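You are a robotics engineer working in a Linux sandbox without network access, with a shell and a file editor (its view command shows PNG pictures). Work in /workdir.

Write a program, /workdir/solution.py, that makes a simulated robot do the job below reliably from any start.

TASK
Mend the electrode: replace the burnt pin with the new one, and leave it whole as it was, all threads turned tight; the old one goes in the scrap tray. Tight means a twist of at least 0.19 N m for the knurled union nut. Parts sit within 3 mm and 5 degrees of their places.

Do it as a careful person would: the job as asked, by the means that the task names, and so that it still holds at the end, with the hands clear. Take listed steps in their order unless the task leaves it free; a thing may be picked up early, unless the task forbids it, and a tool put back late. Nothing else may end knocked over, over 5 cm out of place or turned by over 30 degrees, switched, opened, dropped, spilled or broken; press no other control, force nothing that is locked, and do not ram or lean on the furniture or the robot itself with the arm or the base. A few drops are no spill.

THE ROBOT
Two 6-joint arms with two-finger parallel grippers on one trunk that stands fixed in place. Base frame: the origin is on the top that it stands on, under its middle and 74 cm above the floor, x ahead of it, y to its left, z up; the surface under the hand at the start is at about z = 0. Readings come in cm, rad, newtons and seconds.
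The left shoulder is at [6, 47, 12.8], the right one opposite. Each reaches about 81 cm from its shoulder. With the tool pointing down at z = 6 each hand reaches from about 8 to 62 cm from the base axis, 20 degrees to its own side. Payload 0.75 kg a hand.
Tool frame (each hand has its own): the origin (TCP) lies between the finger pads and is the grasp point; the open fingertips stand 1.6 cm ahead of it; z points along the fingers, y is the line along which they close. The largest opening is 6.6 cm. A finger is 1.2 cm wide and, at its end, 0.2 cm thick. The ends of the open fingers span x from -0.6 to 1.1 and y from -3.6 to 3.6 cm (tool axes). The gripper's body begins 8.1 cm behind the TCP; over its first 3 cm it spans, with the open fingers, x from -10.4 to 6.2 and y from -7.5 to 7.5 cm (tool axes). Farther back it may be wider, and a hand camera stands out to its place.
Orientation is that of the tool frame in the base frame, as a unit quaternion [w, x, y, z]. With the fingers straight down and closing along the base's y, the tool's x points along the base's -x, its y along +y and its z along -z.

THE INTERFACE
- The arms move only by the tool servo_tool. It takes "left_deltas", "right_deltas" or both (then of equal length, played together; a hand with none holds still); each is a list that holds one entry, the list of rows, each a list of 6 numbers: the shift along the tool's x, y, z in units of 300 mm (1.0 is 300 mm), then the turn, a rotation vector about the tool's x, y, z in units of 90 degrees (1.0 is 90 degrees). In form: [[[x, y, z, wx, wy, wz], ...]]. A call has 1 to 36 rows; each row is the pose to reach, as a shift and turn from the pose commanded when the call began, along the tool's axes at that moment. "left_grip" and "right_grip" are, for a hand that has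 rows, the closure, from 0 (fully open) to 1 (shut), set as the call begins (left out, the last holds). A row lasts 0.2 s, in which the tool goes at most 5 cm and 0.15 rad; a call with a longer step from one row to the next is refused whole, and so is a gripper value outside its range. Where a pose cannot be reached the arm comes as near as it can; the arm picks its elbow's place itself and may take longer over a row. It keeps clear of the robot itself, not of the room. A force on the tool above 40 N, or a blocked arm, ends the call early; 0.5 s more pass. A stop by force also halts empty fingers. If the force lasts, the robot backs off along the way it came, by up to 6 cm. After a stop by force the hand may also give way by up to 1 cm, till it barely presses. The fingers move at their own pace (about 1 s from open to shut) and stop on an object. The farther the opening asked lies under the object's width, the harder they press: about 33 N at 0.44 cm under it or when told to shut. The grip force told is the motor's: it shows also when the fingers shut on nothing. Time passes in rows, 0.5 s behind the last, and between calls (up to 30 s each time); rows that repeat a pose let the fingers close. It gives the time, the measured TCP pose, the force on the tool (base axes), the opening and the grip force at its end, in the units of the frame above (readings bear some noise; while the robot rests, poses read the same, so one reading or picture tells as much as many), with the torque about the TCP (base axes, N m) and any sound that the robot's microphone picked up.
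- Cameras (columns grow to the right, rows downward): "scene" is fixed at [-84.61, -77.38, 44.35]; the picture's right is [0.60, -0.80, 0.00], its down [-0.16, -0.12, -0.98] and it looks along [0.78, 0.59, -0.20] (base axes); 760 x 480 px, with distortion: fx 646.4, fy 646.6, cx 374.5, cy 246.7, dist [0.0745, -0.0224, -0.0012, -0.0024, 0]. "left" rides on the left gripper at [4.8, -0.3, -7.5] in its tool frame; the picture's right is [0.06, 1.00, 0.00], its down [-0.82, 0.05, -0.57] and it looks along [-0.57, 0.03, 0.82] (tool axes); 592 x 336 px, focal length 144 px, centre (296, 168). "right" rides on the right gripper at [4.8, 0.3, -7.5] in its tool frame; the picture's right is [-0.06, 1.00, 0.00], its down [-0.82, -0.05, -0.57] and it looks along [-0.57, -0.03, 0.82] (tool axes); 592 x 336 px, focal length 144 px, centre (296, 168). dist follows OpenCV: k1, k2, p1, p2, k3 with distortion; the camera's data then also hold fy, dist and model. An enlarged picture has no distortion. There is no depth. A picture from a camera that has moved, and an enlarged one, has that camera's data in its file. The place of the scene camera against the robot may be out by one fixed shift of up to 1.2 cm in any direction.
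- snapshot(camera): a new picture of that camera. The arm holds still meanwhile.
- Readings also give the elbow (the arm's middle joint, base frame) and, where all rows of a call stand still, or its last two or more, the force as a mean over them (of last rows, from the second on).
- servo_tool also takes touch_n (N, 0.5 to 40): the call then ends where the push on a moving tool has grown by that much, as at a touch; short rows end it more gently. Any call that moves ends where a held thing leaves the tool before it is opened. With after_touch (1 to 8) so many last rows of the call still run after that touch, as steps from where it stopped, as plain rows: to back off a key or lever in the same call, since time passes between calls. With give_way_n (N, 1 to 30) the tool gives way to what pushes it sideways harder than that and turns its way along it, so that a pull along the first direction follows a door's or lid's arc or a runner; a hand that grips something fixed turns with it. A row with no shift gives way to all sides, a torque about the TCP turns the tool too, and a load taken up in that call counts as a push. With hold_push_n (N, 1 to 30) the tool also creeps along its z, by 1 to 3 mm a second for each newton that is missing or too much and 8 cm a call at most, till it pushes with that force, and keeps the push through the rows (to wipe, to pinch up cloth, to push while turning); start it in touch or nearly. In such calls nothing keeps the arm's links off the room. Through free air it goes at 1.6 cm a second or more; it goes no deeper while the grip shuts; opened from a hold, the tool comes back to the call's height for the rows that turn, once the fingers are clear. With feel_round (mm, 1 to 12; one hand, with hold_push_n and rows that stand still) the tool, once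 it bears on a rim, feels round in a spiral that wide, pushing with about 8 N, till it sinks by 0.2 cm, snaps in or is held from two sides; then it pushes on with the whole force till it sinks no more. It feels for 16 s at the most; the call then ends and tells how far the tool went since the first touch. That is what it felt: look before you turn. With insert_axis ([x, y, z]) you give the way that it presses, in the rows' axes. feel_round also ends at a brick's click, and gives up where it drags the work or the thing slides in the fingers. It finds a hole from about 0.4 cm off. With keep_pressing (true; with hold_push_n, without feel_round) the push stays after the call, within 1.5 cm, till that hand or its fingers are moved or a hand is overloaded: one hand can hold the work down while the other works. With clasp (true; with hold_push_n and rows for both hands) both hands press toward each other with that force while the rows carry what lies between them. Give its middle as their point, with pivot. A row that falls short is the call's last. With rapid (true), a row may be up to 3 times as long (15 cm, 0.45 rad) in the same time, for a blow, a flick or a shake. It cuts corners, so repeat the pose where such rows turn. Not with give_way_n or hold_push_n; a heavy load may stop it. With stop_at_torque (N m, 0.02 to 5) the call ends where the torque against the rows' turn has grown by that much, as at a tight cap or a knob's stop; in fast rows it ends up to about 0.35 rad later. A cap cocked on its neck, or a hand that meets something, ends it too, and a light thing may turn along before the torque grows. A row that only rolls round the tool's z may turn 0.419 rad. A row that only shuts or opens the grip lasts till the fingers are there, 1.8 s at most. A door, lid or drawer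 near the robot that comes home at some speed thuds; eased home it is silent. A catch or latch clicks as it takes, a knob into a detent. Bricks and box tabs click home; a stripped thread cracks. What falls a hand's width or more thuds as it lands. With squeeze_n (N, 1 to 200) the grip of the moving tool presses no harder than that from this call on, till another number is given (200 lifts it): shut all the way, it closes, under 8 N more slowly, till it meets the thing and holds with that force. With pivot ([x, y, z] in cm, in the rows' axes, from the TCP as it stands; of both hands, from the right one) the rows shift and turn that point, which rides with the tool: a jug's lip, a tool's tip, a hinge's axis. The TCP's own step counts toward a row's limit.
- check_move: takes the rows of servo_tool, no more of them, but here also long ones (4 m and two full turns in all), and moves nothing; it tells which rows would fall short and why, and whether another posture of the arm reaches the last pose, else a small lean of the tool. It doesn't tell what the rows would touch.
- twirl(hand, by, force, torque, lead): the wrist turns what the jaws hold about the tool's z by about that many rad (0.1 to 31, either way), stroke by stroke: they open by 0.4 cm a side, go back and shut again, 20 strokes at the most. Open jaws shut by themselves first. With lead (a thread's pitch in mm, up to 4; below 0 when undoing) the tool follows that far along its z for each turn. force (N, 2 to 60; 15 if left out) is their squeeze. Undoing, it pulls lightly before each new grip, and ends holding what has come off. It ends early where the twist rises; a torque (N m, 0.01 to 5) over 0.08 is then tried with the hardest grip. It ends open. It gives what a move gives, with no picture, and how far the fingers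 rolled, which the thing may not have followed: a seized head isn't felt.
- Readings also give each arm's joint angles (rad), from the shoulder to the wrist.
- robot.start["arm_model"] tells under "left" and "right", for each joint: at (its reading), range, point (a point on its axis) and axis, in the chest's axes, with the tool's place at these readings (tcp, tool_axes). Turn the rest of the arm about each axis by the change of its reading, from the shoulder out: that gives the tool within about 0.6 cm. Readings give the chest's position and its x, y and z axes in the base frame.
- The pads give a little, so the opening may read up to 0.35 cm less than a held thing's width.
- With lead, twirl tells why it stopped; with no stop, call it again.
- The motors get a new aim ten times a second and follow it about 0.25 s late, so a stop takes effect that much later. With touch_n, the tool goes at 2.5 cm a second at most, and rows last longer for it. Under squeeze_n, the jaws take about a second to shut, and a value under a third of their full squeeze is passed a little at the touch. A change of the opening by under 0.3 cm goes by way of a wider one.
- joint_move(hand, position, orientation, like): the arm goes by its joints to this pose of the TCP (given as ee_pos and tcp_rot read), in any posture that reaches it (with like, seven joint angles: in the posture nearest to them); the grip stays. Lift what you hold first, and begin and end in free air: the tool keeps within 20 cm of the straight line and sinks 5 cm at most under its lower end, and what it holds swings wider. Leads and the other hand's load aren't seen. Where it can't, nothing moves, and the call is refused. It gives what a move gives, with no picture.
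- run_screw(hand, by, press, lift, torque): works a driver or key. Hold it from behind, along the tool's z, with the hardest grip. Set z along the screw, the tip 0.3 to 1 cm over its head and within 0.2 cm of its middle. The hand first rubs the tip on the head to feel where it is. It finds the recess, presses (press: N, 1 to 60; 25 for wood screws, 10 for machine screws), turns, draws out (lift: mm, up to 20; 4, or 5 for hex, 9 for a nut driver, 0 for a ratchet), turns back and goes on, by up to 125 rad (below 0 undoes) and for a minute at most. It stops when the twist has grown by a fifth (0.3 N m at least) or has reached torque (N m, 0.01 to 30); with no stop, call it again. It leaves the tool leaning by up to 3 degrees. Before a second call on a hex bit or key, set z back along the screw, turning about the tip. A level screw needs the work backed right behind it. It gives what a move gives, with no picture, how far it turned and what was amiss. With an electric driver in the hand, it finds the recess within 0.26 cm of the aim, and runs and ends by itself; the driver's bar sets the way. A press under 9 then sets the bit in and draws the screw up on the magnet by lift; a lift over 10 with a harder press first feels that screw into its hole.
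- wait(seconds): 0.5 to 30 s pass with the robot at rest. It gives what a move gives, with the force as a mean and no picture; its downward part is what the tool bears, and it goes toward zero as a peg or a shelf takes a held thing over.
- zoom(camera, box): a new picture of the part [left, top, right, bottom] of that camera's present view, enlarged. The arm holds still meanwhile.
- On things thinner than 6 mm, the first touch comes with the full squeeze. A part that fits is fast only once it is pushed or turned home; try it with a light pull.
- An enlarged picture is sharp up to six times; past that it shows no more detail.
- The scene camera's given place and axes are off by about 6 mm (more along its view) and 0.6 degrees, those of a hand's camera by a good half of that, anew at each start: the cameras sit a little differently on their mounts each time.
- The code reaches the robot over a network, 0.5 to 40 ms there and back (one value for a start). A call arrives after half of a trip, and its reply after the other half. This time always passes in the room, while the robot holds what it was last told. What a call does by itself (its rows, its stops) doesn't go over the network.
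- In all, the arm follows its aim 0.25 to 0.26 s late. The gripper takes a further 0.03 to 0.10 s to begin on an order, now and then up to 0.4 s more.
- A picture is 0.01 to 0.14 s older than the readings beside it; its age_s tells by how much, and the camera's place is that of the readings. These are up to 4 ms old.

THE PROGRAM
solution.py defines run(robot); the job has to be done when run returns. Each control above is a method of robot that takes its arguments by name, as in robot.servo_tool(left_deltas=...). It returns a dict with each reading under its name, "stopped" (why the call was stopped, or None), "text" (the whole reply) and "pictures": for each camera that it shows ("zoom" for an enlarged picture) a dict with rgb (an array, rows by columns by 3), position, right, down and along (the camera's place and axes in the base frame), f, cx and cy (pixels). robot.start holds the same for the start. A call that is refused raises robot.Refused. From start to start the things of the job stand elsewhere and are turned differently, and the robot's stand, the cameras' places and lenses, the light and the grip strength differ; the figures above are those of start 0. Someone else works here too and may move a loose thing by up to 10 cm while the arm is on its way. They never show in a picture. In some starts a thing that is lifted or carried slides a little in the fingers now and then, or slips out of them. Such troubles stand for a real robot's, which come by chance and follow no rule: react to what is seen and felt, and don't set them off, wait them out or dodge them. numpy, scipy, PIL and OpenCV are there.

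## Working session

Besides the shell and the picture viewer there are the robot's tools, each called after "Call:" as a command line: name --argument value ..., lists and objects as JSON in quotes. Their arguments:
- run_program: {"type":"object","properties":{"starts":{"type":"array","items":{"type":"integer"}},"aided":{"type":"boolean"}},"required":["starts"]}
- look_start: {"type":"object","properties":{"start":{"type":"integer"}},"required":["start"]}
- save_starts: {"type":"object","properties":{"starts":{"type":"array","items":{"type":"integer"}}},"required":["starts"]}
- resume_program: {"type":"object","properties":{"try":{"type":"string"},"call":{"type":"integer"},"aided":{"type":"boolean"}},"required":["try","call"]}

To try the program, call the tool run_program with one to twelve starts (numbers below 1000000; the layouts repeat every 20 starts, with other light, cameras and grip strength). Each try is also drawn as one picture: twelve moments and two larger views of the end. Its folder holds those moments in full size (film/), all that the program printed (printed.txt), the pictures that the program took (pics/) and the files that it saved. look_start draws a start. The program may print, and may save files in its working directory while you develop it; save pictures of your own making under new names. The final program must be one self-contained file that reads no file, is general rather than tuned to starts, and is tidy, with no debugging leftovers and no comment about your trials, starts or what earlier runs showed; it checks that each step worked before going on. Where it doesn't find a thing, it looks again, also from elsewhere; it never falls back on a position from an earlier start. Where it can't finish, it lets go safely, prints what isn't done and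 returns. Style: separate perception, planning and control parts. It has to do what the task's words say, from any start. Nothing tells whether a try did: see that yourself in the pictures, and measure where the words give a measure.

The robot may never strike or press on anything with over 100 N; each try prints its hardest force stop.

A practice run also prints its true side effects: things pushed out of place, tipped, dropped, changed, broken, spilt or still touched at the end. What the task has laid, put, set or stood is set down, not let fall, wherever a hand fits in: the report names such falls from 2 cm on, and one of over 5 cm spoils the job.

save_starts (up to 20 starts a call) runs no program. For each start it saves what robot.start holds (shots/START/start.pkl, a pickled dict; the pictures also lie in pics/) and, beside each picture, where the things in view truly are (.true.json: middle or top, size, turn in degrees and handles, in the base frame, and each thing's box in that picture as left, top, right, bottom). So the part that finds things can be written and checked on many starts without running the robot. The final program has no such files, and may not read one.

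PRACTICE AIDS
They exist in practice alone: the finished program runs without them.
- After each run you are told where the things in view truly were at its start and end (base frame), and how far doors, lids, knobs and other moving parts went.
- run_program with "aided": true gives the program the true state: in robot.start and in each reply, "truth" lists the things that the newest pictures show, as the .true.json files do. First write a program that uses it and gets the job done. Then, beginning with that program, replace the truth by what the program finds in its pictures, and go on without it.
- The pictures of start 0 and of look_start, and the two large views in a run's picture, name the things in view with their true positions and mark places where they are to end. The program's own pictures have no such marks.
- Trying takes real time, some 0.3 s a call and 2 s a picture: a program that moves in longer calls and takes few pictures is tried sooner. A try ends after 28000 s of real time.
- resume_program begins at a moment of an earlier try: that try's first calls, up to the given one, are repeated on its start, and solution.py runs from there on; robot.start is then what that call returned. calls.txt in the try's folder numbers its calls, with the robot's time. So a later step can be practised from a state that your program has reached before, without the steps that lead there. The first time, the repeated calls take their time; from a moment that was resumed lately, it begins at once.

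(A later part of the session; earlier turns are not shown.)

```bash
cd /workdir && cat src/30_models.py src/32_parts.py src/35_finding.py
```

```text
# --------------------------------------------------------------------------------------------------
# Perception: what the things look like
# --------------------------------------------------------------------------------------------------

def finger_outline(opening):
    """Both fingertips in the tool's frame."""
    rows = []
    for side in (-1, 1):
        near, far = (np.array([x, side * (opening / 2 - 0.02), 1.6]) for x in (0.86, -0.145))
        outer = near + (0, side * 0.16, 0)
        rows += [segment(near, far, (0, -side, 0), DARK, 10),
                 segment(far, far + (-0.72, side * 0.21, -2), (0, -side, 0), DARK, 12),
                 segment(outer, outer + (0.37, side * 0.94, -2), (1, 0, 0), DARK, 12)]
    return np.vstack(rows)


def finger_hulls(opening):
    """For each finger, points in the tool's frame that enclose it."""
    shape = np.array([[0.9, -0.05, 1.65], [-0.2, -0.05, 1.65], [0.9, 0.25, 1.65], [1.7, 2.6, -3.0],
                      [-1.9, 0.3, -3.0], [1.7, 9.0, -3.0], [-3.0, 0.3, -7.0], [0.0, 9.0, -7.0]])
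    return [(shape + (0, opening / 2, 0)) * (1, side, 1) for side in (-1, 1)]


def top_outline(half, top, bevel, eye, contrast, count, near_sides):
    """The upper edges of a box with bevelled edges; those of the sides that face the eye only on request."""
    rows = [np.zeros((0, 12))]
    for axis in (0, 1):
        for side in (-1, 1):
            outward, along = side * np.eye(3)[axis], np.eye(3)[1 - axis] * (half[1 - axis] - bevel)
            middle = outward * (half[axis] - bevel) + (0, 0, top - bevel)
            if near_sides or side * eye[axis] < half[axis]:
                rim = unit(np.cross(along, eye - middle))
                middle = middle + bevel * (rim * np.sign(rim @ outward) if side * eye[axis] < half[axis] else outward)
                rows.append(segment(middle - along, middle + along, outward, contrast, count))
    return np.vstack(rows)


def welder_outline(eye):
    plate = top_outline((4.2, 7.5), 1.0, 0.17, eye, BRIGHT, 24, True)
    block = top_outline((2.16, 4.45), 3.98, 0.07, eye, RED, 24, False)
    washers = np.vstack([circle(0.642, 4.07, GREY, 16, (0, y)) for y in (-3.19, 3.19)])
    way = eye - washers[:, :3]
    rows = np.vstack([plate, block, washers[(washers[:, 6:9] * way).sum(1) > -0.35 * way[:, 2]]])
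    points = rows[:, :3]
    hidden = behind_cylinders(points, eye, [(1.6, 4, 7), (2.25, 6.7, 9.3), (1.3, 8, 9.7), (0.7, 9, 11.2)])
    hidden |= behind_box(points, eye, (-2.05, -4.35, 1.1), (2.05, 4.35, 3.9))
    hidden |= behind_box(points, eye, (-1.5, -7.2, 1.8), (1.5, -4.6, 3.1))
    return rows[~hidden]


def assembled_outline(eye):
    nut, head = circle(2.044, 8.64, ANY), circle(1.198, 9.62, ANY, 32)
    rows = np.vstack([nut[nut[:, 6:9] @ eye < 0], head])
    return np.vstack([welder_outline(eye), rows[~behind_cylinders(rows[:, :3], eye, [(1.15, 8, 9.6), (0.7, 9, 11.2)])]])


class Part:
    """A turned part. Its frame has the origin in the middle of its foot, and z along its axis.

    The profile runs from the inside of the foot outward and up. The face is the profile's line whose
    rim stands out against its darker neighbours, and rests are the tilts at which the part can lie.
    The hand holds it with the tool's origin at grip above the foot, and the fingers then read
    the width. Seat is the height of its foot in the welder.
    """

    CELL = 0.02

    def __init__(self, name, colour, contrast, profile, face, rests, grip, width, seat):
        self.name, self.colour, self.contrast, self.face = name, colour, contrast, face
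        self.rests, self.grip, self.width, self.seat = rests, grip, width, seat
        self.profile = np.array(profile, float)
        self.radius, self.height = self.profile.max(0)
        section = np.zeros((int(self.height / self.CELL) + 9, int(self.radius / self.CELL) + 9), np.uint8)
        cv2.fillPoly(section, [np.round(self.profile / self.CELL + (0, 4)).astype(np.int32)], 1)
        self.section = cv2.erode(section, np.ones((5, 5), np.uint8))

    def at_rest(self, middle, tilt, heading, level=0.0):
        """Its pose when it lies on a level with its middle over a place."""
        R = rotation(UP * np.radians(heading)) @ rotation((0, np.radians(tilt), 0))
        foot = np.asarray(middle, float) - R[:, 2] * self.height / 2
        foot[2] = level + (self.profile @ (abs(R[2, 0]), -R[2, 2])).max()
        return pose(foot, R)

    def middle(self, P):
        return apply(P, UP * self.height / 2)

    def hull(self):
        return np.vstack([circle(self.radius + 0.1, z, ANY, 12)[:, :3] for z in (-0.6, self.height)])

    def silhouette(self, picture, P):
        rims = [circle(radius, z, ANY, 20)[:, :3] for radius, z in self.profile[1:-1]]
        pixels = np.round(np.clip(picture.pixels_of(apply(P, rims)), -2000, 2000) * 4).astype(np.int32)
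        image = np.zeros_like(picture.masked)
        for pair in zip(pixels, pixels[1:]):
            cv2.fillConvexPoly(image, cv2.convexHull(np.vstack(pair)), 1, cv2.LINE_8, 2)
        return (image > 0) & (picture.masked == 0)

    def hides(self, points, eye):
        way = (eye - points) / norm(eye - points, axis=1)[:, None]
        march = points[:, None] + np.arange(0.1, 6.0, 0.1)[None, :, None] * way[:, None]
        rows = np.clip(np.round(march[..., 2] / self.CELL).astype(int) + 4, 0, len(self.section) - 1)
        columns = np.minimum((norm(march[..., :2], axis=2) / self.CELL).astype(int), self.section.shape[1] - 1)
        return self.section[rows, columns].any(1)

    def outline(self, eye):
        lines = np.roll(self.profile, -1, 0) - self.profile
        normals = np.c_[lines[:, 1], -lines[:, 0]] / norm(lines, axis=1)[:, None]
        rows = []
        for k, (radius, z) in enumerate(self.profile):
            if radius > 0 and lines[k - 1] @ normals[k] > 0:
                rim = circle(radius, z, self.contrast, int(16 + 16 * radius))
                before, after = (rim[:, 6:9] * n[0] + UP * n[1] for n in (normals[k - 1], normals[k]))
                facing = [((eye - rim[:, :3]) * n).sum(1) > 0 for n in (before, after)]
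                rim[:, 6:9] = before + after
                rows.append(rim[facing[0] != facing[1]])
                if self.face in (k, k - 1):
                    rim[:, 6:] = np.c_[after if self.face == k - 1 else before, np.tile(BRIGHT, (len(rim), 1))]
                    rows.append(rim[facing[0] & facing[1]])
            if normals[k, 0] > 0.5 and lines[k, 1] > 0.25:
                cosine = (radius - normals[k, 1] * (eye[2] - z) / normals[k, 0]) / (norm(eye[:2]) + 1e-9)
                for side in (-1, 1) if abs(cosine) < 1 else ():
                    out = direction(heading_of(eye) + side * np.degrees(np.arccos(cosine)))
                    ends = [out * r + UP * height for r, height in (self.profile[k], self.profile[k] + lines[k])]
                    rows.append(segment(*ends, out, self.contrast, int(2 + 5 * lines[k, 1])))
        rows = np.vstack(rows)
        return rows[~self.hides(rows[:, :3], eye)]


NUT_PROFILE = [(1.55, 0), (2.01, 0), (2.1, 0.1), (2.1, 1.92), (1.29, 1.95)]
HEAD_PROFILE = [(0.55, 0), (0.72, 0), (0.8, 0.08), (0.8, 0.5), (1.5, 0.5), (1.5, 0.93), (1.2, 1), (1.2, 2.62),
                (1.13, 2.7), (0.58, 2.7)]
PIN_PROFILE = [(0, 0), (0.76, 0), (0.82, 0.06), (0.82, 1.45), (0.5, 1.6), (0.5, 4.85), (0.4, 5.3), (0.17, 5.75),
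               (0, 5.75)]

NUT = Part("union nut", "brass", (0.1, 0, 1), NUT_PROFILE, 3, (0, 90, 180), grip=1.9, width=4.03, seat=6.7)
HEAD = Part("electrode head", "copper", (0.1, 0.7, 0.5), HEAD_PROFILE, 8, (0, 100, 180), grip=2.9, width=2.22, seat=7.0)
NEW_PIN = Part("new pin", "cream", (0.7, 0, 1.5), PIN_PROFILE, 7, (0, 95), grip=4.4, width=0.87, seat=5.5)
BURNT_PIN = Part("burnt pin", "black", DARK, PIN_PROFILE, None, (0, 95), grip=4.6, width=0.87, seat=5.5)


# --------------------------------------------------------------------------------------------------
# Perception: finding things by their colour and shape
# --------------------------------------------------------------------------------------------------

def disc(radius):
    return cv2.getStructuringElement(cv2.MORPH_ELLIPSE, (2 * int(radius) + 1,) * 2)


def table_tones(picture):
    """The tones of the bare table, from a wide picture taken from high above it."""
    steps = np.linspace(-20, 20, 41)
    below = picture.camera[:3, 3] * (1, 1, 0) + np.array([(x, y, 0) for x in steps for y in steps])
    pixels = picture.pixels_of(below)
    return np.median(picture.sample(pixels[picture.shows(pixels)][None])[0], axis=0)


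def colour_mask(picture, colour):
    tones = cv2.GaussianBlur(picture.tones, (0, 0), 1.2) if colour == "table" else picture.tones
    bright, red, yellow = np.moveaxis(tones - picture.table, 2, 0)
    strength, hue = np.hypot(red, yellow), np.degrees(np.arctan2(yellow, red))
    if colour == "brass":
        mask = (strength > 0.2) & (hue > 45) & (hue < 85)
    elif colour == "copper":
        mask = (strength > 0.3) & (hue > 11) & (hue < 40)
    elif colour == "metal":
        mask = (strength > 0.25) & (hue > 11) & (hue < 85)
    elif colour == "red":
        mask = (strength > 0.45) & (np.abs(hue) < 10)
    elif colour == "cream":
        mask = (yellow > 0.07) & (red > 0.025) & (bright > -0.1) & (cv2.dilate(np.uint8(strength > 0.24), disc(2)) == 0)
    else:
        mask = (strength < 0.06) & (bright < 0.5) & (bright > -0.6)
    return np.uint8(mask & (picture.masked == 0))


@dataclass
class Blob:
    """A patch of one colour: its points on a level plane, their middle and its area (cm2)."""
    mask: np.ndarray
    points: np.ndarray
    place: np.ndarray
    area: float


def blobs(picture, colour, height, least_area):
    mask = cv2.morphologyEx(colour_mask(picture, colour), cv2.MORPH_CLOSE, disc(1))
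    found = []
    for contour in cv2.findContours(mask, cv2.RETR_EXTERNAL, cv2.CHAIN_APPROX_SIMPLE)[0]:
        if cv2.contourArea(contour) < 6:
            continue
        filled = cv2.drawContours(np.zeros_like(mask), [contour], 0, 1, -1) > 0
        pixels = np.argwhere(filled)[:, ::-1]
        place = picture.on_level(pixels.mean(0), height)
        seen = apply(inv(picture.camera), place)
        area = len(pixels) * (seen[2] / picture.f) ** 2 * seen[2] / norm(seen)
        if area > least_area and norm(seen) < 80:
            found.append(Blob(filled, picture.on_level(pixels, height), place, area))
    return found


def colour_share(picture, colour, points):
    """How many of those points that the picture shows have the colour."""
    pixels = picture.pixels_of(points)
    x, y = np.round(pixels[picture.shows(pixels)]).astype(int).T
    return colour_mask(picture, colour)[y, x].mean() if len(x) else 0.0


def bare_share(picture, place, radius):
    """How much of a ring round a place shows bare table."""
    return colour_share(picture, "table", circle(radius, 0, ANY, 60, place)[:, :3])


def welder_candidates(picture):
    """Places and headings of what could be the welder, the likeliest first."""
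    found = []
    for blob in blobs(picture, "metal", 5.0, 15):
        bare = bare_share(picture, blob.place, 10.0)
        if blob.area < 110 and bare > 0.5:
            long_side = np.linalg.eigh(np.cov(blob.points[:, :2].T))[1][:, 1]
            found.append((bare ** 3 * min(blob.area, 35), blob.place, wrap(2 * (heading_of(long_side) - 90)) / 2))
    return [(place, heading) for _, place, heading in sorted(found, key=lambda item: -item[0])]


def tray_place(picture):
    """The middle of the scrap tray and whether all of it shows, or None."""
    found = blobs(picture, "red", 2.0, 25)
    if not found:
        return None
    tray = max(found, key=lambda blob: blob.area)
    middle, size, _ = cv2.minAreaRect(np.float32(tray.points[:, :2]))
    return np.r_[middle, 0.0], min(size) > 10.1 and max(size) > 13.3


def tray_contents(picture):
    """The area (cm2) that things cover inside the scrap tray."""
    found = blobs(picture, "red", 0.5, 25)
    if not found:
        return 0.0
    tray = max(found, key=lambda blob: blob.area)
    inside = cv2.fillConvexPoly(np.zeros_like(picture.masked), cv2.convexHull(np.argwhere(tray.mask)[:, ::-1]), 1)
    covered = cv2.erode(inside, disc(4)) & (1 - colour_mask(picture, "red")) & (picture.masked == 0)
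    return tray.area * cv2.morphologyEx(covered, cv2.MORPH_OPEN, disc(2)).sum() / tray.mask.sum()


def on_welder(place):
    return (np.abs(place[0]) < 4.6) & (np.abs(place[1]) < 8.0)


def part_candidates(picture, part):
    """Blobs that have a part's colour and about its size."""
    largest = 2.6 * part.radius * max(part.height, 2 * part.radius) + 2
    return [blob for blob in blobs(picture, part.colour, part.height / 2, 0.9 * part.radius ** 2)
            if blob.area < largest and bare_share(picture, blob.place, part.radius + 3.0) > 0.3]


@dataclass
class Sighting:
    """A part's pose in the bench frame, the tilt at which it rests, and how well the picture agrees."""
    pose: np.ndarray
    tilt: float
    merit: float


def fit_at_rest(picture, part, P):
    """Slides and turns a resting part's pose onto the edges. Returns it with the share of edges found."""
    upward = np.abs(P[2, :3])
    spread = np.r_[0.5 - 0.4 * upward, 0.005 + 0.2 * upward]
    fit = fit_outline(picture, inv(picture.camera) @ P, part.outline, spread, (8, 5, 4, 3))
    return picture.camera @ fit.T, fit.share


def followed_pose(picture, part, P):
    """The pose of a part that is expected to rest within a centimetre of P, or None."""
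    reach = 2 * int(0.5 * picture.f / norm(picture.camera[:3, 3] - P[:3, 3]))
    slid = picture.camera @ slide_outline(picture, inv(picture.camera) @ P, part.outline, reach)
    middle = picture.on_level(picture.pixels_of(part.middle(slid)), part.middle(P)[2])
    P, share = fit_at_rest(picture, part, shifted(P, middle - part.middle(P)))
    shape = part.silhouette(picture, P)
    coloured = colour_mask(picture, part.colour)[shape].mean() if shape.any() else 0.0
    debug("follow", part.name, P[:3, 3], share, coloured)
    return P if share > 0.42 and coloured > 0.15 else None


def slide_in_fingers(picture, part, tool, held):
    """How far a held part has clearly slid, in the tool's frame; tool is that frame in the camera's."""
    def fit(slide):
        return fit_outline(picture, tool @ shifted(held, slide), part.outline, [0.06] * 3 + [0.02] * 3, (8, 5, 3))

    slides = [(0, 0, z) for z in np.arange(0.2, 1.7, 0.15)] + [(x, 0, 0) for x in (-0.6, -0.45, -0.3, 0.3, 0.45, 0.6)]
    share, slide = max((fit(slide).share * (0.85 if slide[0] else 1), slide) for slide in slides)
    debug("held", part.name, fit((0, 0, 0)).share, share, np.array(slide))
    return np.array(slide) * (fit((0, 0, 0)).share < 0.75 * share)


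def height_on_axis(picture, part):
    """The height of the foot of a part that sits upright on the electrode, or None."""
    beneath = [(1.5, 4.0, 7.5)] + [(0.5, 7.5, 11.2)] * (part in (HEAD, NUT)) + [(1.2, 7.5, 9.7)] * (part is NUT)

    def fit(height):
        def outline(eye):
            rows = part.outline(eye)
            return rows[~behind_cylinders(rows[:, :3] + height * UP, eye + height * UP, beneath)]
        return fit_outline(picture, inv(picture.camera) @ pose(height * UP), outline, (0.03, 0.03, 0.1, 0.01, 0.01, 0.01), (6, 4, 3))

    best = max((fit(part.seat + rise) for rise in np.arange(-0.2, 2.5, 0.2)), key=lambda fit: fit.share)
    debug("seated", part.name, (picture.camera @ best.T)[:3, 3], best.share)
    return (picture.camera @ best.T)[2, 3] if best.share > 0.35 else None


def resting_pose(picture, part, blob):
    """The way of lying on the table that explains a blob best."""
    def overlap(P):
        shape = part.silhouette(picture, P)
        return (shape & blob.mask).sum() / (shape | blob.mask).sum()

    def centred(tilt, heading):
        P = part.at_rest(blob.place, tilt, heading)
        for _ in range(2):
            shape = np.argwhere(part.silhouette(picture, P))[:, ::-1]
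            if len(shape):
                P = shifted(P, blob.place - picture.on_level(shape.mean(0), blob.place[2]))
        return P

    sightings = []
    for tilt in part.rests:
        P = max((centred(tilt, heading) for heading in (range(0, 360, 20) if 0 < tilt < 180 else [0])), key=overlap)
        P, share = fit_at_rest(picture, part, P)
        sightings.append(Sighting(P, tilt, overlap(P) * (0.5 + 0.5 * share)))
    debug("   rests", [(s.tilt, round(float(s.merit), 2)) for s in sightings])
    return max(sightings, key=lambda sighting: sighting.merit)


class TableMap:
    """How far each place on the table lies from any thing, and from tall things, by the latest pictures."""

    CELL, HALF = 0.5, 45

    def __init__(self):
        steps = np.arange(-self.HALF, self.HALF + 0.01, self.CELL)
        self.shape = (len(steps), len(steps))
        self.places = np.stack(np.meshgrid(steps, steps, 0.0, indexing="ij"), -1).reshape(-1, 3)
        self.bare, self.taken = np.zeros((2, len(self.places)), np.uint8)
        self.room, self.room_from_tall = np.zeros((2, len(self.places)))

    def add(self, picture):
        pixels, seen = picture.pixels_of(self.places), apply(inv(picture.camera), self.places)
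        shown = picture.shows(pixels) & (seen[:, 2] > 1) & (norm(seen, axis=1) < 2.2 * picture.camera[2, 3])
        x, y = np.round(pixels[shown]).astype(int).T
        self.bare[shown] = cv2.medianBlur(colour_mask(picture, "table"), 3)[y, x]
        self.taken[shown] = 1 - self.bare[shown]
        self.bare[on_welder(self.places.T)] = 0
        bulky = cv2.morphologyEx(self.taken.reshape(self.shape), cv2.MORPH_CLOSE, disc(2))
        bulky = cv2.morphologyEx(bulky, cv2.MORPH_OPEN, disc(6))
        _, labels, stats, _ = cv2.connectedComponentsWithStats(bulky)
        sizes = np.maximum(stats[:, cv2.CC_STAT_WIDTH], stats[:, cv2.CC_STAT_HEIGHT]) * self.CELL
        tall = bulky & (sizes[labels] > 22) & (labels != labels.ravel()[self.index((0, 0))])
        bare, inside, outside = (cv2.distanceTransform(mask.reshape(self.shape), cv2.DIST_L2, 5).ravel() * self.CELL
                                 for mask in (self.bare, tall, 1 - tall))
        self.room, self.room_from_tall = bare, np.minimum(outside, 99) - inside

    def index(self, points):
        cells = np.round((np.asarray(points)[..., :2] + self.HALF) / self.CELL).astype(int)
        cells = np.clip(cells, 0, self.shape[0] - 1)
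        return cells[..., 0] * self.shape[0] + cells[..., 1]
```

```bash
cd /workdir && cat src/40_calibration.py src/50_planning.py src/60_arm.py
```

```text
# --------------------------------------------------------------------------------------------------
# Perception: where a hand truly is
# --------------------------------------------------------------------------------------------------

class Calibration:
    """Maps an arm's readings to the bench frame: the base frame, moved to the table under the electrode.

    The unknowns are the six joints' offsets, the camera's seat on its mount, and the welder's place
    and turn. Every sight of the welder or of the hand's own fingers refines them.
    """

    SPREAD = np.r_[0.012, 0.012, 0.012, 0.05, 0.05, 0.06, [0.3] * 3, [0.004] * 3, 3.0, 3.0, 0.4, 0.15]
    JITTER = np.r_[[0.025] * 3, [0.001] * 3]

    def __init__(self, kinematics, mount):
        self.kinematics = kinematics
        self.mounts = [mount]
        self.guess = np.zeros(16)
        self.state = np.zeros(16)
        self.sights = []

    def start_from(self, place, heading):
        self.guess[12:] = (place[0], place[1], 0.0, np.radians(heading))
        self.sights = [sight for sight in self.sights if sight[0] is None]
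        self.state = self.guess.copy()
        self.solve()

    def bench(self, state=None):
        """The bench frame in the base frame."""
        return pose((self.state if state is None else state)[12:15])

    def welder(self, state=None):
        """The welder's pose in the bench frame."""
        return pose(R=rotation(UP * (self.state if state is None else state)[15]))

    def correction(self, q, state=None):
        """Takes a pose that is read at the joint angles q to the true pose in the bench frame."""
        state = self.state if state is None else state
        return inv(self.bench(state)) @ self.kinematics.forward(q + state[:6]) @ inv(self.kinematics.forward(q))

    def mount(self, state=None):
        """The camera in the tool's frame."""
        state = self.state if state is None else state
        first = self.mounts[0]
        mean = np.mean([untwist(inv(first) @ mount) for mount in self.mounts], axis=0)
        return first @ twist(mean) @ twist(state[6:12])

    def camera(self, q, reported, state=None):
        state = self.state if state is None else state
        return self.correction(q, state) @ reported @ twist(state[6:12])

    def joints_for(self, T, seed):
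        """The joint readings at which the tool truly has the pose T, or None."""
        q = self.kinematics.inverse(self.bench() @ T, seed + self.state[:6])
        return None if q is None else q - self.state[:6]

    def add_sight(self, fit, q=None, reported=None):
        """Takes in a fit of the welder, or (with no joint angles) a fit of the fingers."""
        lever = np.eye(6)
        lever[:3, 3:] = np.cross(np.eye(3), inv(fit.T)[:3, 3] * 0.5).T
        jitter = lever @ np.diag(self.JITTER ** 2) @ lever.T
        information = fit.information @ inv(np.eye(6) + jitter @ fit.information)
        values, vectors = np.linalg.eigh((information + information.T) / 2)
        self.sights.append((q, reported, inv(fit.T), (vectors * np.sqrt(np.maximum(values, 0))).T))
        self.solve()

    def misses(self, state):
        tool, welder = inv(self.mount(state)), self.welder(state)
        return [root @ untwist(measured @ (tool if q is None else inv(self.camera(q, reported, state)) @ welder))
                for q, reported, measured, root in self.sights]

    def solve(self):
        for _ in range(3 if self.sights else 0):
            misses = np.array(self.misses(self.state))
            weight = np.repeat(1 / (1 + (misses ** 2).sum(1) / 60), 6)
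            J = np.array([np.ravel(self.misses(self.state + step)) - misses.ravel()
                          for step in np.eye(16) * 1e-5]).T / 1e-5
            prior = self.SPREAD ** -2
            self.state -= np.linalg.solve(J.T @ (J * weight[:, None]) + np.diag(prior),
                                          J.T @ (weight * misses.ravel()) + prior * (self.state - self.guess))


# --------------------------------------------------------------------------------------------------
# Planning
# --------------------------------------------------------------------------------------------------

class Trouble(Exception):
    """A step did not work."""


class Dropped(Trouble):
    """The fingers have lost what they held."""

    def __init__(self, part, place):
        super().__init__(f"the {part.name} slipped out of the fingers")
        self.part, self.place = part, place


FINGER_LENGTH = 1.6                 # from the tool's origin to the fingertips
PAD_MIDDLE = np.array([0.2, 0, 0])  # where a part's axis is to pass, in the tool's frame
HAND_HULL = np.array([(x, side * y, -8.5) for side in (-1, 1) for x, y in ((-10.4, 3), (-3, 7.5), (3, 7.5), (6.2, 4))])
CARRY_HEIGHT = 16.0                 # of the tool; whatever it holds then clears the electrode
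SAFE_HEIGHT = 31.0                  # of the tool; it then clears all that stands on the table
LEANS = sorted(range(-30, 60, 3), key=abs)  # of the fingers, away from the shoulder


def tool_over(place, heading, lean=0.0):
    """The tool pose that has the middle of its pads at a place."""
    return hand_down(place, heading, lean) @ pose(-PAD_MIDDLE)


def tool_holding(held, foot, heading, lean=0.0):
    """The tool pose that stands a part, held at that pose in the tool's frame, with its foot at a place."""
    level = hand_down((0, 0, 0), 0)[:3, :3]
    R = hand_down(foot, heading, lean)[:3, :3] @ level.T @ turn_onto(level @ held[:3, 2], UP) @ level
    return pose(foot - R @ held[:3, 3], R)


class Planner:
    """Chooses poses for one arm from its build and from the map of the table."""

    def __init__(self, calibration, table_map):
        self.calibration, self.kinematics, self.map = calibration, calibration.kinematics, table_map

    def shoulder(self):
        return apply(inv(self.calibration.bench()), self.kinematics.shoulder)

    def trunk(self):
        return inv(self.calibration.bench())[:3, 3]

    def azimuth(self, place):
        """The heading from the shoulder to a place: with it, the wrist is not rolled."""
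        return heading_of(np.asarray(place)[:2] - self.shoulder()[:2])

    def reaches(self, T):
        wrist = apply(T, (0, 0, -self.kinematics.hand_length)) - self.shoulder()
        return 14 < norm(wrist[:2]) and norm(wrist) < 0.975 * self.kinematics.reach

    def first_reached(self, poses):
        for T in poses:
            if self.reaches(T):
                return T
        raise Trouble("a place is out of the arm's reach")

    def passes_trunk(self, place):
        """Whether the arm gets to a place without meeting the trunk."""
        way, trunk = ((point - self.shoulder()) * (1, 1, 0) for point in (place, self.trunk()))
        nearest = np.clip(trunk @ unit(way), 0, norm(way)) * unit(way)
        return norm(trunk - nearest) > 5 and (np.cross(way, trunk)[2] > 0 or norm(way) < norm(trunk))

    def before_trunk(self, place):
        while not self.passes_trunk(place):
            place = place + (1.0, 0, 0)
        return place

    def within_reach(self, T):
        """The pose, moved clear of the trunk, with the fingers leant as far as the arm needs to get there."""
        place = self.before_trunk(T[:3, 3])
        across = np.cross(direction(self.azimuth(place)), UP)
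        return self.first_reached(pose(place, rotation(across * np.radians(lean)) @ T[:3, :3]) for lean in LEANS)

    def hover(self, place, height, turn=0.0, back=0.0):
        """A pose over a place, or some way back from it so that the camera has it in full view."""
        heading = self.azimuth(place) + turn
        return self.within_reach(tool_over(np.r_[place[:2], height] - back * direction(heading), heading))

    def view(self, place, distance):
        """A pose from which the camera sees a place at some distance, clear of the fingers and their load."""
        point, place = self.calibration.mount()[:3, 3] + distance * UP, self.before_trunk(place)
        return self.first_reached(hand_down(place, self.azimuth(place), lean) @ pose(-point) for lean in LEANS)

    def approachable(self, place):
        """Whether a place lies within the arm's range, and not in a tall thing."""
        return 8 < norm((place - self.shoulder())[:2]) < 68 and self.map.room_from_tall[self.map.index(place)] > 0

    def crowding(self, T, opening):
        """How near the hand comes to tall things and the trunk, and its fingertips to anything."""
        hull = apply(T, HAND_HULL)
        tips = apply(T, [(0.35, side * (opening / 2 + 0.3), FINGER_LENGTH) for side in (-1, 1)])
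        from_tall = self.map.room_from_tall[self.map.index(hull)].min()
        from_trunk = norm((hull - self.trunk())[:, :2], axis=1).min()
        from_things = self.map.room[self.map.index(tips)].min() if tips[:, 2].min() < 2.3 else 1.0
        return max(0, 1 - from_tall) + max(0, 5 - from_trunk) + 6 * max(0, 1 - from_things)

    def upright_grasps(self, place, opening):
        """Tool poses that take something upright at a place, the best first."""
        grasps = []
        for lean in LEANS[:21]:
            for turn in range(-105, 106, 15) if lean == 0 else (0,):
                T = tool_over(place, self.azimuth(place) + turn, lean)
                if self.reaches(T):
                    grasps.append((self.crowding(T, opening) + abs(turn) / 60 + abs(lean) / 4, T))
        if not grasps:
            raise Trouble("a part is out of the arm's reach")
        return [T for _, T in sorted(grasps, key=lambda grasp: grasp[0])]

    def spot(self):
        """A roomy place near the welder to set a part down."""
        places = self.map.places
        from_shoulder, from_trunk = (norm((places - point)[:, :2], axis=1) for point in (self.shoulder(), self.trunk()))
        from_welder = norm(places, axis=1)
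        usable = (from_shoulder > 22) & (from_shoulder < 51) & (from_trunk > 14) & (from_welder < 24)
        usable &= (places[:, 0] > self.trunk()[0] + 4) & (self.map.room > 2.8) & (self.map.room_from_tall > 5)
        if not usable.any():
            return None
        merit = np.minimum(self.map.room, 5) + 0.3 * np.minimum(self.map.room_from_tall, 11) - 0.08 * from_welder
        return places[np.where(usable, merit, -np.inf).argmax()]

    def tray_pose(self, held, tray):
        """The tool pose that puts a pin's foot on the tray's floor, leaning so that it will lie down inside."""
        heading = self.azimuth(tray)
        for lean in range(42, 58, 3):
            for beyond in (1.5, 0.5):
                foot = tray + beyond * direction(heading) + UP * (0.4 + 0.8 * np.sin(np.radians(lean)))
                T = tool_holding(held, foot, heading, lean)
                if self.reaches(shifted(T, 4 * UP)):
                    return T
        raise Trouble("the scrap tray is out of the arm's reach")


# --------------------------------------------------------------------------------------------------
# Control: one arm
# --------------------------------------------------------------------------------------------------

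class Link:
    """The robot, with its latest readings."""

    def __init__(self, robot):
        self.robot = robot
        self.readings = dict(robot.start)

    def call(self, name, **arguments):
        try:
            reply = getattr(self.robot, name)(**arguments)
        except self.robot.Refused as refusal:
            raise Trouble(f"the robot refused a call: {refusal}") from refusal
        self.readings.update(reply)
        return reply


class Arm:
    """Moves a soft, sticky arm to true poses in the bench frame.

    The joints trail their aim by friction and by a sag. A slight tremble of the aim overcomes the
    friction; the sag is learnt in free air, and the arm aims beyond its goal by as much.
    """

    FULL_OPENING = 6.6
    TREMBLE = np.array([0.009, 0.02, -0.012, 0.005, 0.007, 0.012])
    FADE = (1.0, 0.9, 0.8, 0.7, 0.55, 0.0)
    ROW_TURN = 0.1

    def __init__(self, link, side):
        self.link, self.side = link, side
        start = link.readings
        chest = pose(start["chest position"], np.array(start["chest axes"], float).T)
        self.kinematics = Kinematics(start["arm_model"][side], chest)
        mount = inv(self.reported()) @ Picture(start["pictures"][side]).reported
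        self.calibration = Calibration(self.kinematics, mount)
        self.sag = np.array([0.0, 0.012, 0.01, 0.0, 0.0, 0.0])
        self.aim = self.joints() - self.sag
        self.part = self.held = None  # what the fingers hold, and its pose in the tool's frame

    def reading(self, name):
        return self.link.readings[f"{self.side}_{name}"]

    def reported(self):
        w, x, y, z = self.reading("tcp_rot")
        return pose(self.reading("ee_pos"), Rotation.from_quat([x, y, z, w]).as_matrix())

    def joints(self):
        return np.array(self.reading("joint angles"))[Kinematics.JOINTS]

    def opening(self):
        return self.reading("grip_width")

    def pose(self):
        """The tool's true pose."""
        return self.calibration.correction(self.joints()) @ self.reported()

    def aim_for(self, T):
        q = self.calibration.joints_for(T, self.joints())
        if not self.kinematics.allows(q):
            raise Trouble(f"the {self.side} arm does not reach {np.round(T[:3, 3])}")
        return q - self.sag

    def play(self, aims, **options):
        """Runs through a list of joint aims, one row each."""
        for first in range(0, len(aims), 36):
            batch, origin = aims[first:first + 36], inv(self.kinematics.forward(self.aim))
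            rows = [untwist(origin @ self.kinematics.forward(q)) / np.repeat([30, np.pi / 2], 3) for q in batch]
            reply = self.link.call("servo_tool", **{f"{self.side}_deltas": [np.array(rows).tolist()]}, **options)
            short = "out of reach" in reply["text"]
            if reply["stopped"]:
                self.link.call("wait", seconds=1.5)
            self.aim = self.joints() - self.sag if short or reply["stopped"] else batch[-1].copy()
            if self.part and self.opening() < 0.7 * self.part.width:
                part, self.part = self.part, None
                raise Dropped(part, self.pose()[:3, 3])
            if reply["stopped"]:
                raise Trouble(f"the {self.side} arm was stopped: {reply['stopped']}")
            if short:
                raise Trouble(f"the {self.side} arm fell short of its goal")

    def line(self, goal, step):
        """Joint aims along a straight line from the present aim to the goal; the wrist rolls evenly."""
        way = difference(self.kinematics.forward(self.aim), self.kinematics.forward(goal))
        turn = max(np.abs(goal - self.aim).max(), norm(way[3:]))
        count = int(np.ceil(max(norm(way[:3]) / step, turn / self.ROW_TURN, 1)))
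        A, B = (self.kinematics.forward(np.r_[end[:5], 0.0]) for end in (self.aim, goal))
        aims, q = [], np.r_[self.aim[:5], 0.0]
        for share in np.arange(1, count + 1) / count:
            q = self.kinematics.inverse(between(A, B, share), q)
            if q is None:
                raise Trouble(f"the {self.side} arm has no straight way")
            aims.append(q + np.r_[np.zeros(5), self.aim[5] + share * (goal[5] - self.aim[5])])
        return aims

    def travel(self, T, step=2.0):
        """Goes straight to a pose through free air, to within a centimetre."""
        aims = self.line(self.aim_for(T), step)
        self.play(aims + aims[-1:])

    def roll(self, degrees):
        """Turns the empty hand about its fingers' direction, counterclockwise as seen from behind."""
        count = int(np.ceil(abs(degrees) / 21))
        self.play([self.aim - np.r_[np.zeros(5), np.radians(degrees) * (k + 1) / count] for k in range(count)])

    def tremble(self, aims):
        shares = [1.0] * len(aims) + list(self.FADE)
        aims = aims + aims[-1:] * len(self.FADE)
        self.play([aim + self.TREMBLE * share * (-1) ** k for k, (aim, share) in enumerate(zip(aims, shares))])

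    def glide(self, T, step=0.25):
        """Goes slowly and straight to a pose, yielding to what it touches. Returns how far off it stays."""
        self.tremble(self.line(self.aim_for(T), step))
        debug("glide", T[:3, 3], "miss", self.pose()[:3, 3] - T[:3, 3], np.degrees(difference(T, self.pose())[3:]))
        return self.pose()[:3, 3] - T[:3, 3]

    def glide_through(self, poses):
        self.tremble([self.aim_for(T) for T in poses])

    def feel_round(self, T, radius):
        """Glides in a widening spiral round a pose, and back to it."""
        shares = np.linspace(0, 1, 28)
        self.glide_through([shifted(T, radius * share ** 0.6 * direction(900 * share)) for share in shares] + [T, T])

    def twist(self, samples=1):
        """The torque (N m) with which something resists a clockwise turn of the hand, as seen from above."""
        torques = [self.reading("torque")[2]]
        while len(torques) < samples:
            self.link.call("wait", seconds=0.5)
            torques.append(self.reading("torque")[2])
        return np.mean(torques)

    def learn_sag(self, T, gain):
        self.sag += gain * np.linalg.solve(self.kinematics.jacobian(self.joints()), difference(T, self.pose()))

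    def settle(self, T, tolerance=0.1, step=0.5, tries=6):
        """Brings the tool to a pose in free air, to within the tolerance (cm) if it can."""
        for _ in range(tries):
            miss = self.glide(T, step)
            if norm(miss) > 2.2:
                raise Trouble("something is in the hand's way")
            self.learn_sag(T, 0.9 if norm(miss) > 0.25 else 0.5)
            if norm(miss * (1, 1, 0.5)) < tolerance:
                break
        debug("  sag", self.sag * 1e3)

    def open(self, opening=FULL_OPENING):
        self.part = None
        self.play([self.aim] * 6, **{f"{self.side}_grip": float(np.clip(1 - opening / self.FULL_OPENING, 0, 1))})

    def grasp(self, part, P):
        """Shuts the fingers on a part that has the pose P, and tells whether they have got it."""
        self.open(0.0)
        debug("shut", self.opening())
        if abs(self.opening() - part.width) > 0.15 + 0.05 * part.width:
            self.open()
            return False
        self.part, self.held = part, inv(self.pose()) @ P
        self.held[1, 3] -= part.middle(self.held)[1]
        return True

    def foot(self):
        """Where the held part's foot is."""
        return (self.pose() @ self.held)[:3, 3]
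```

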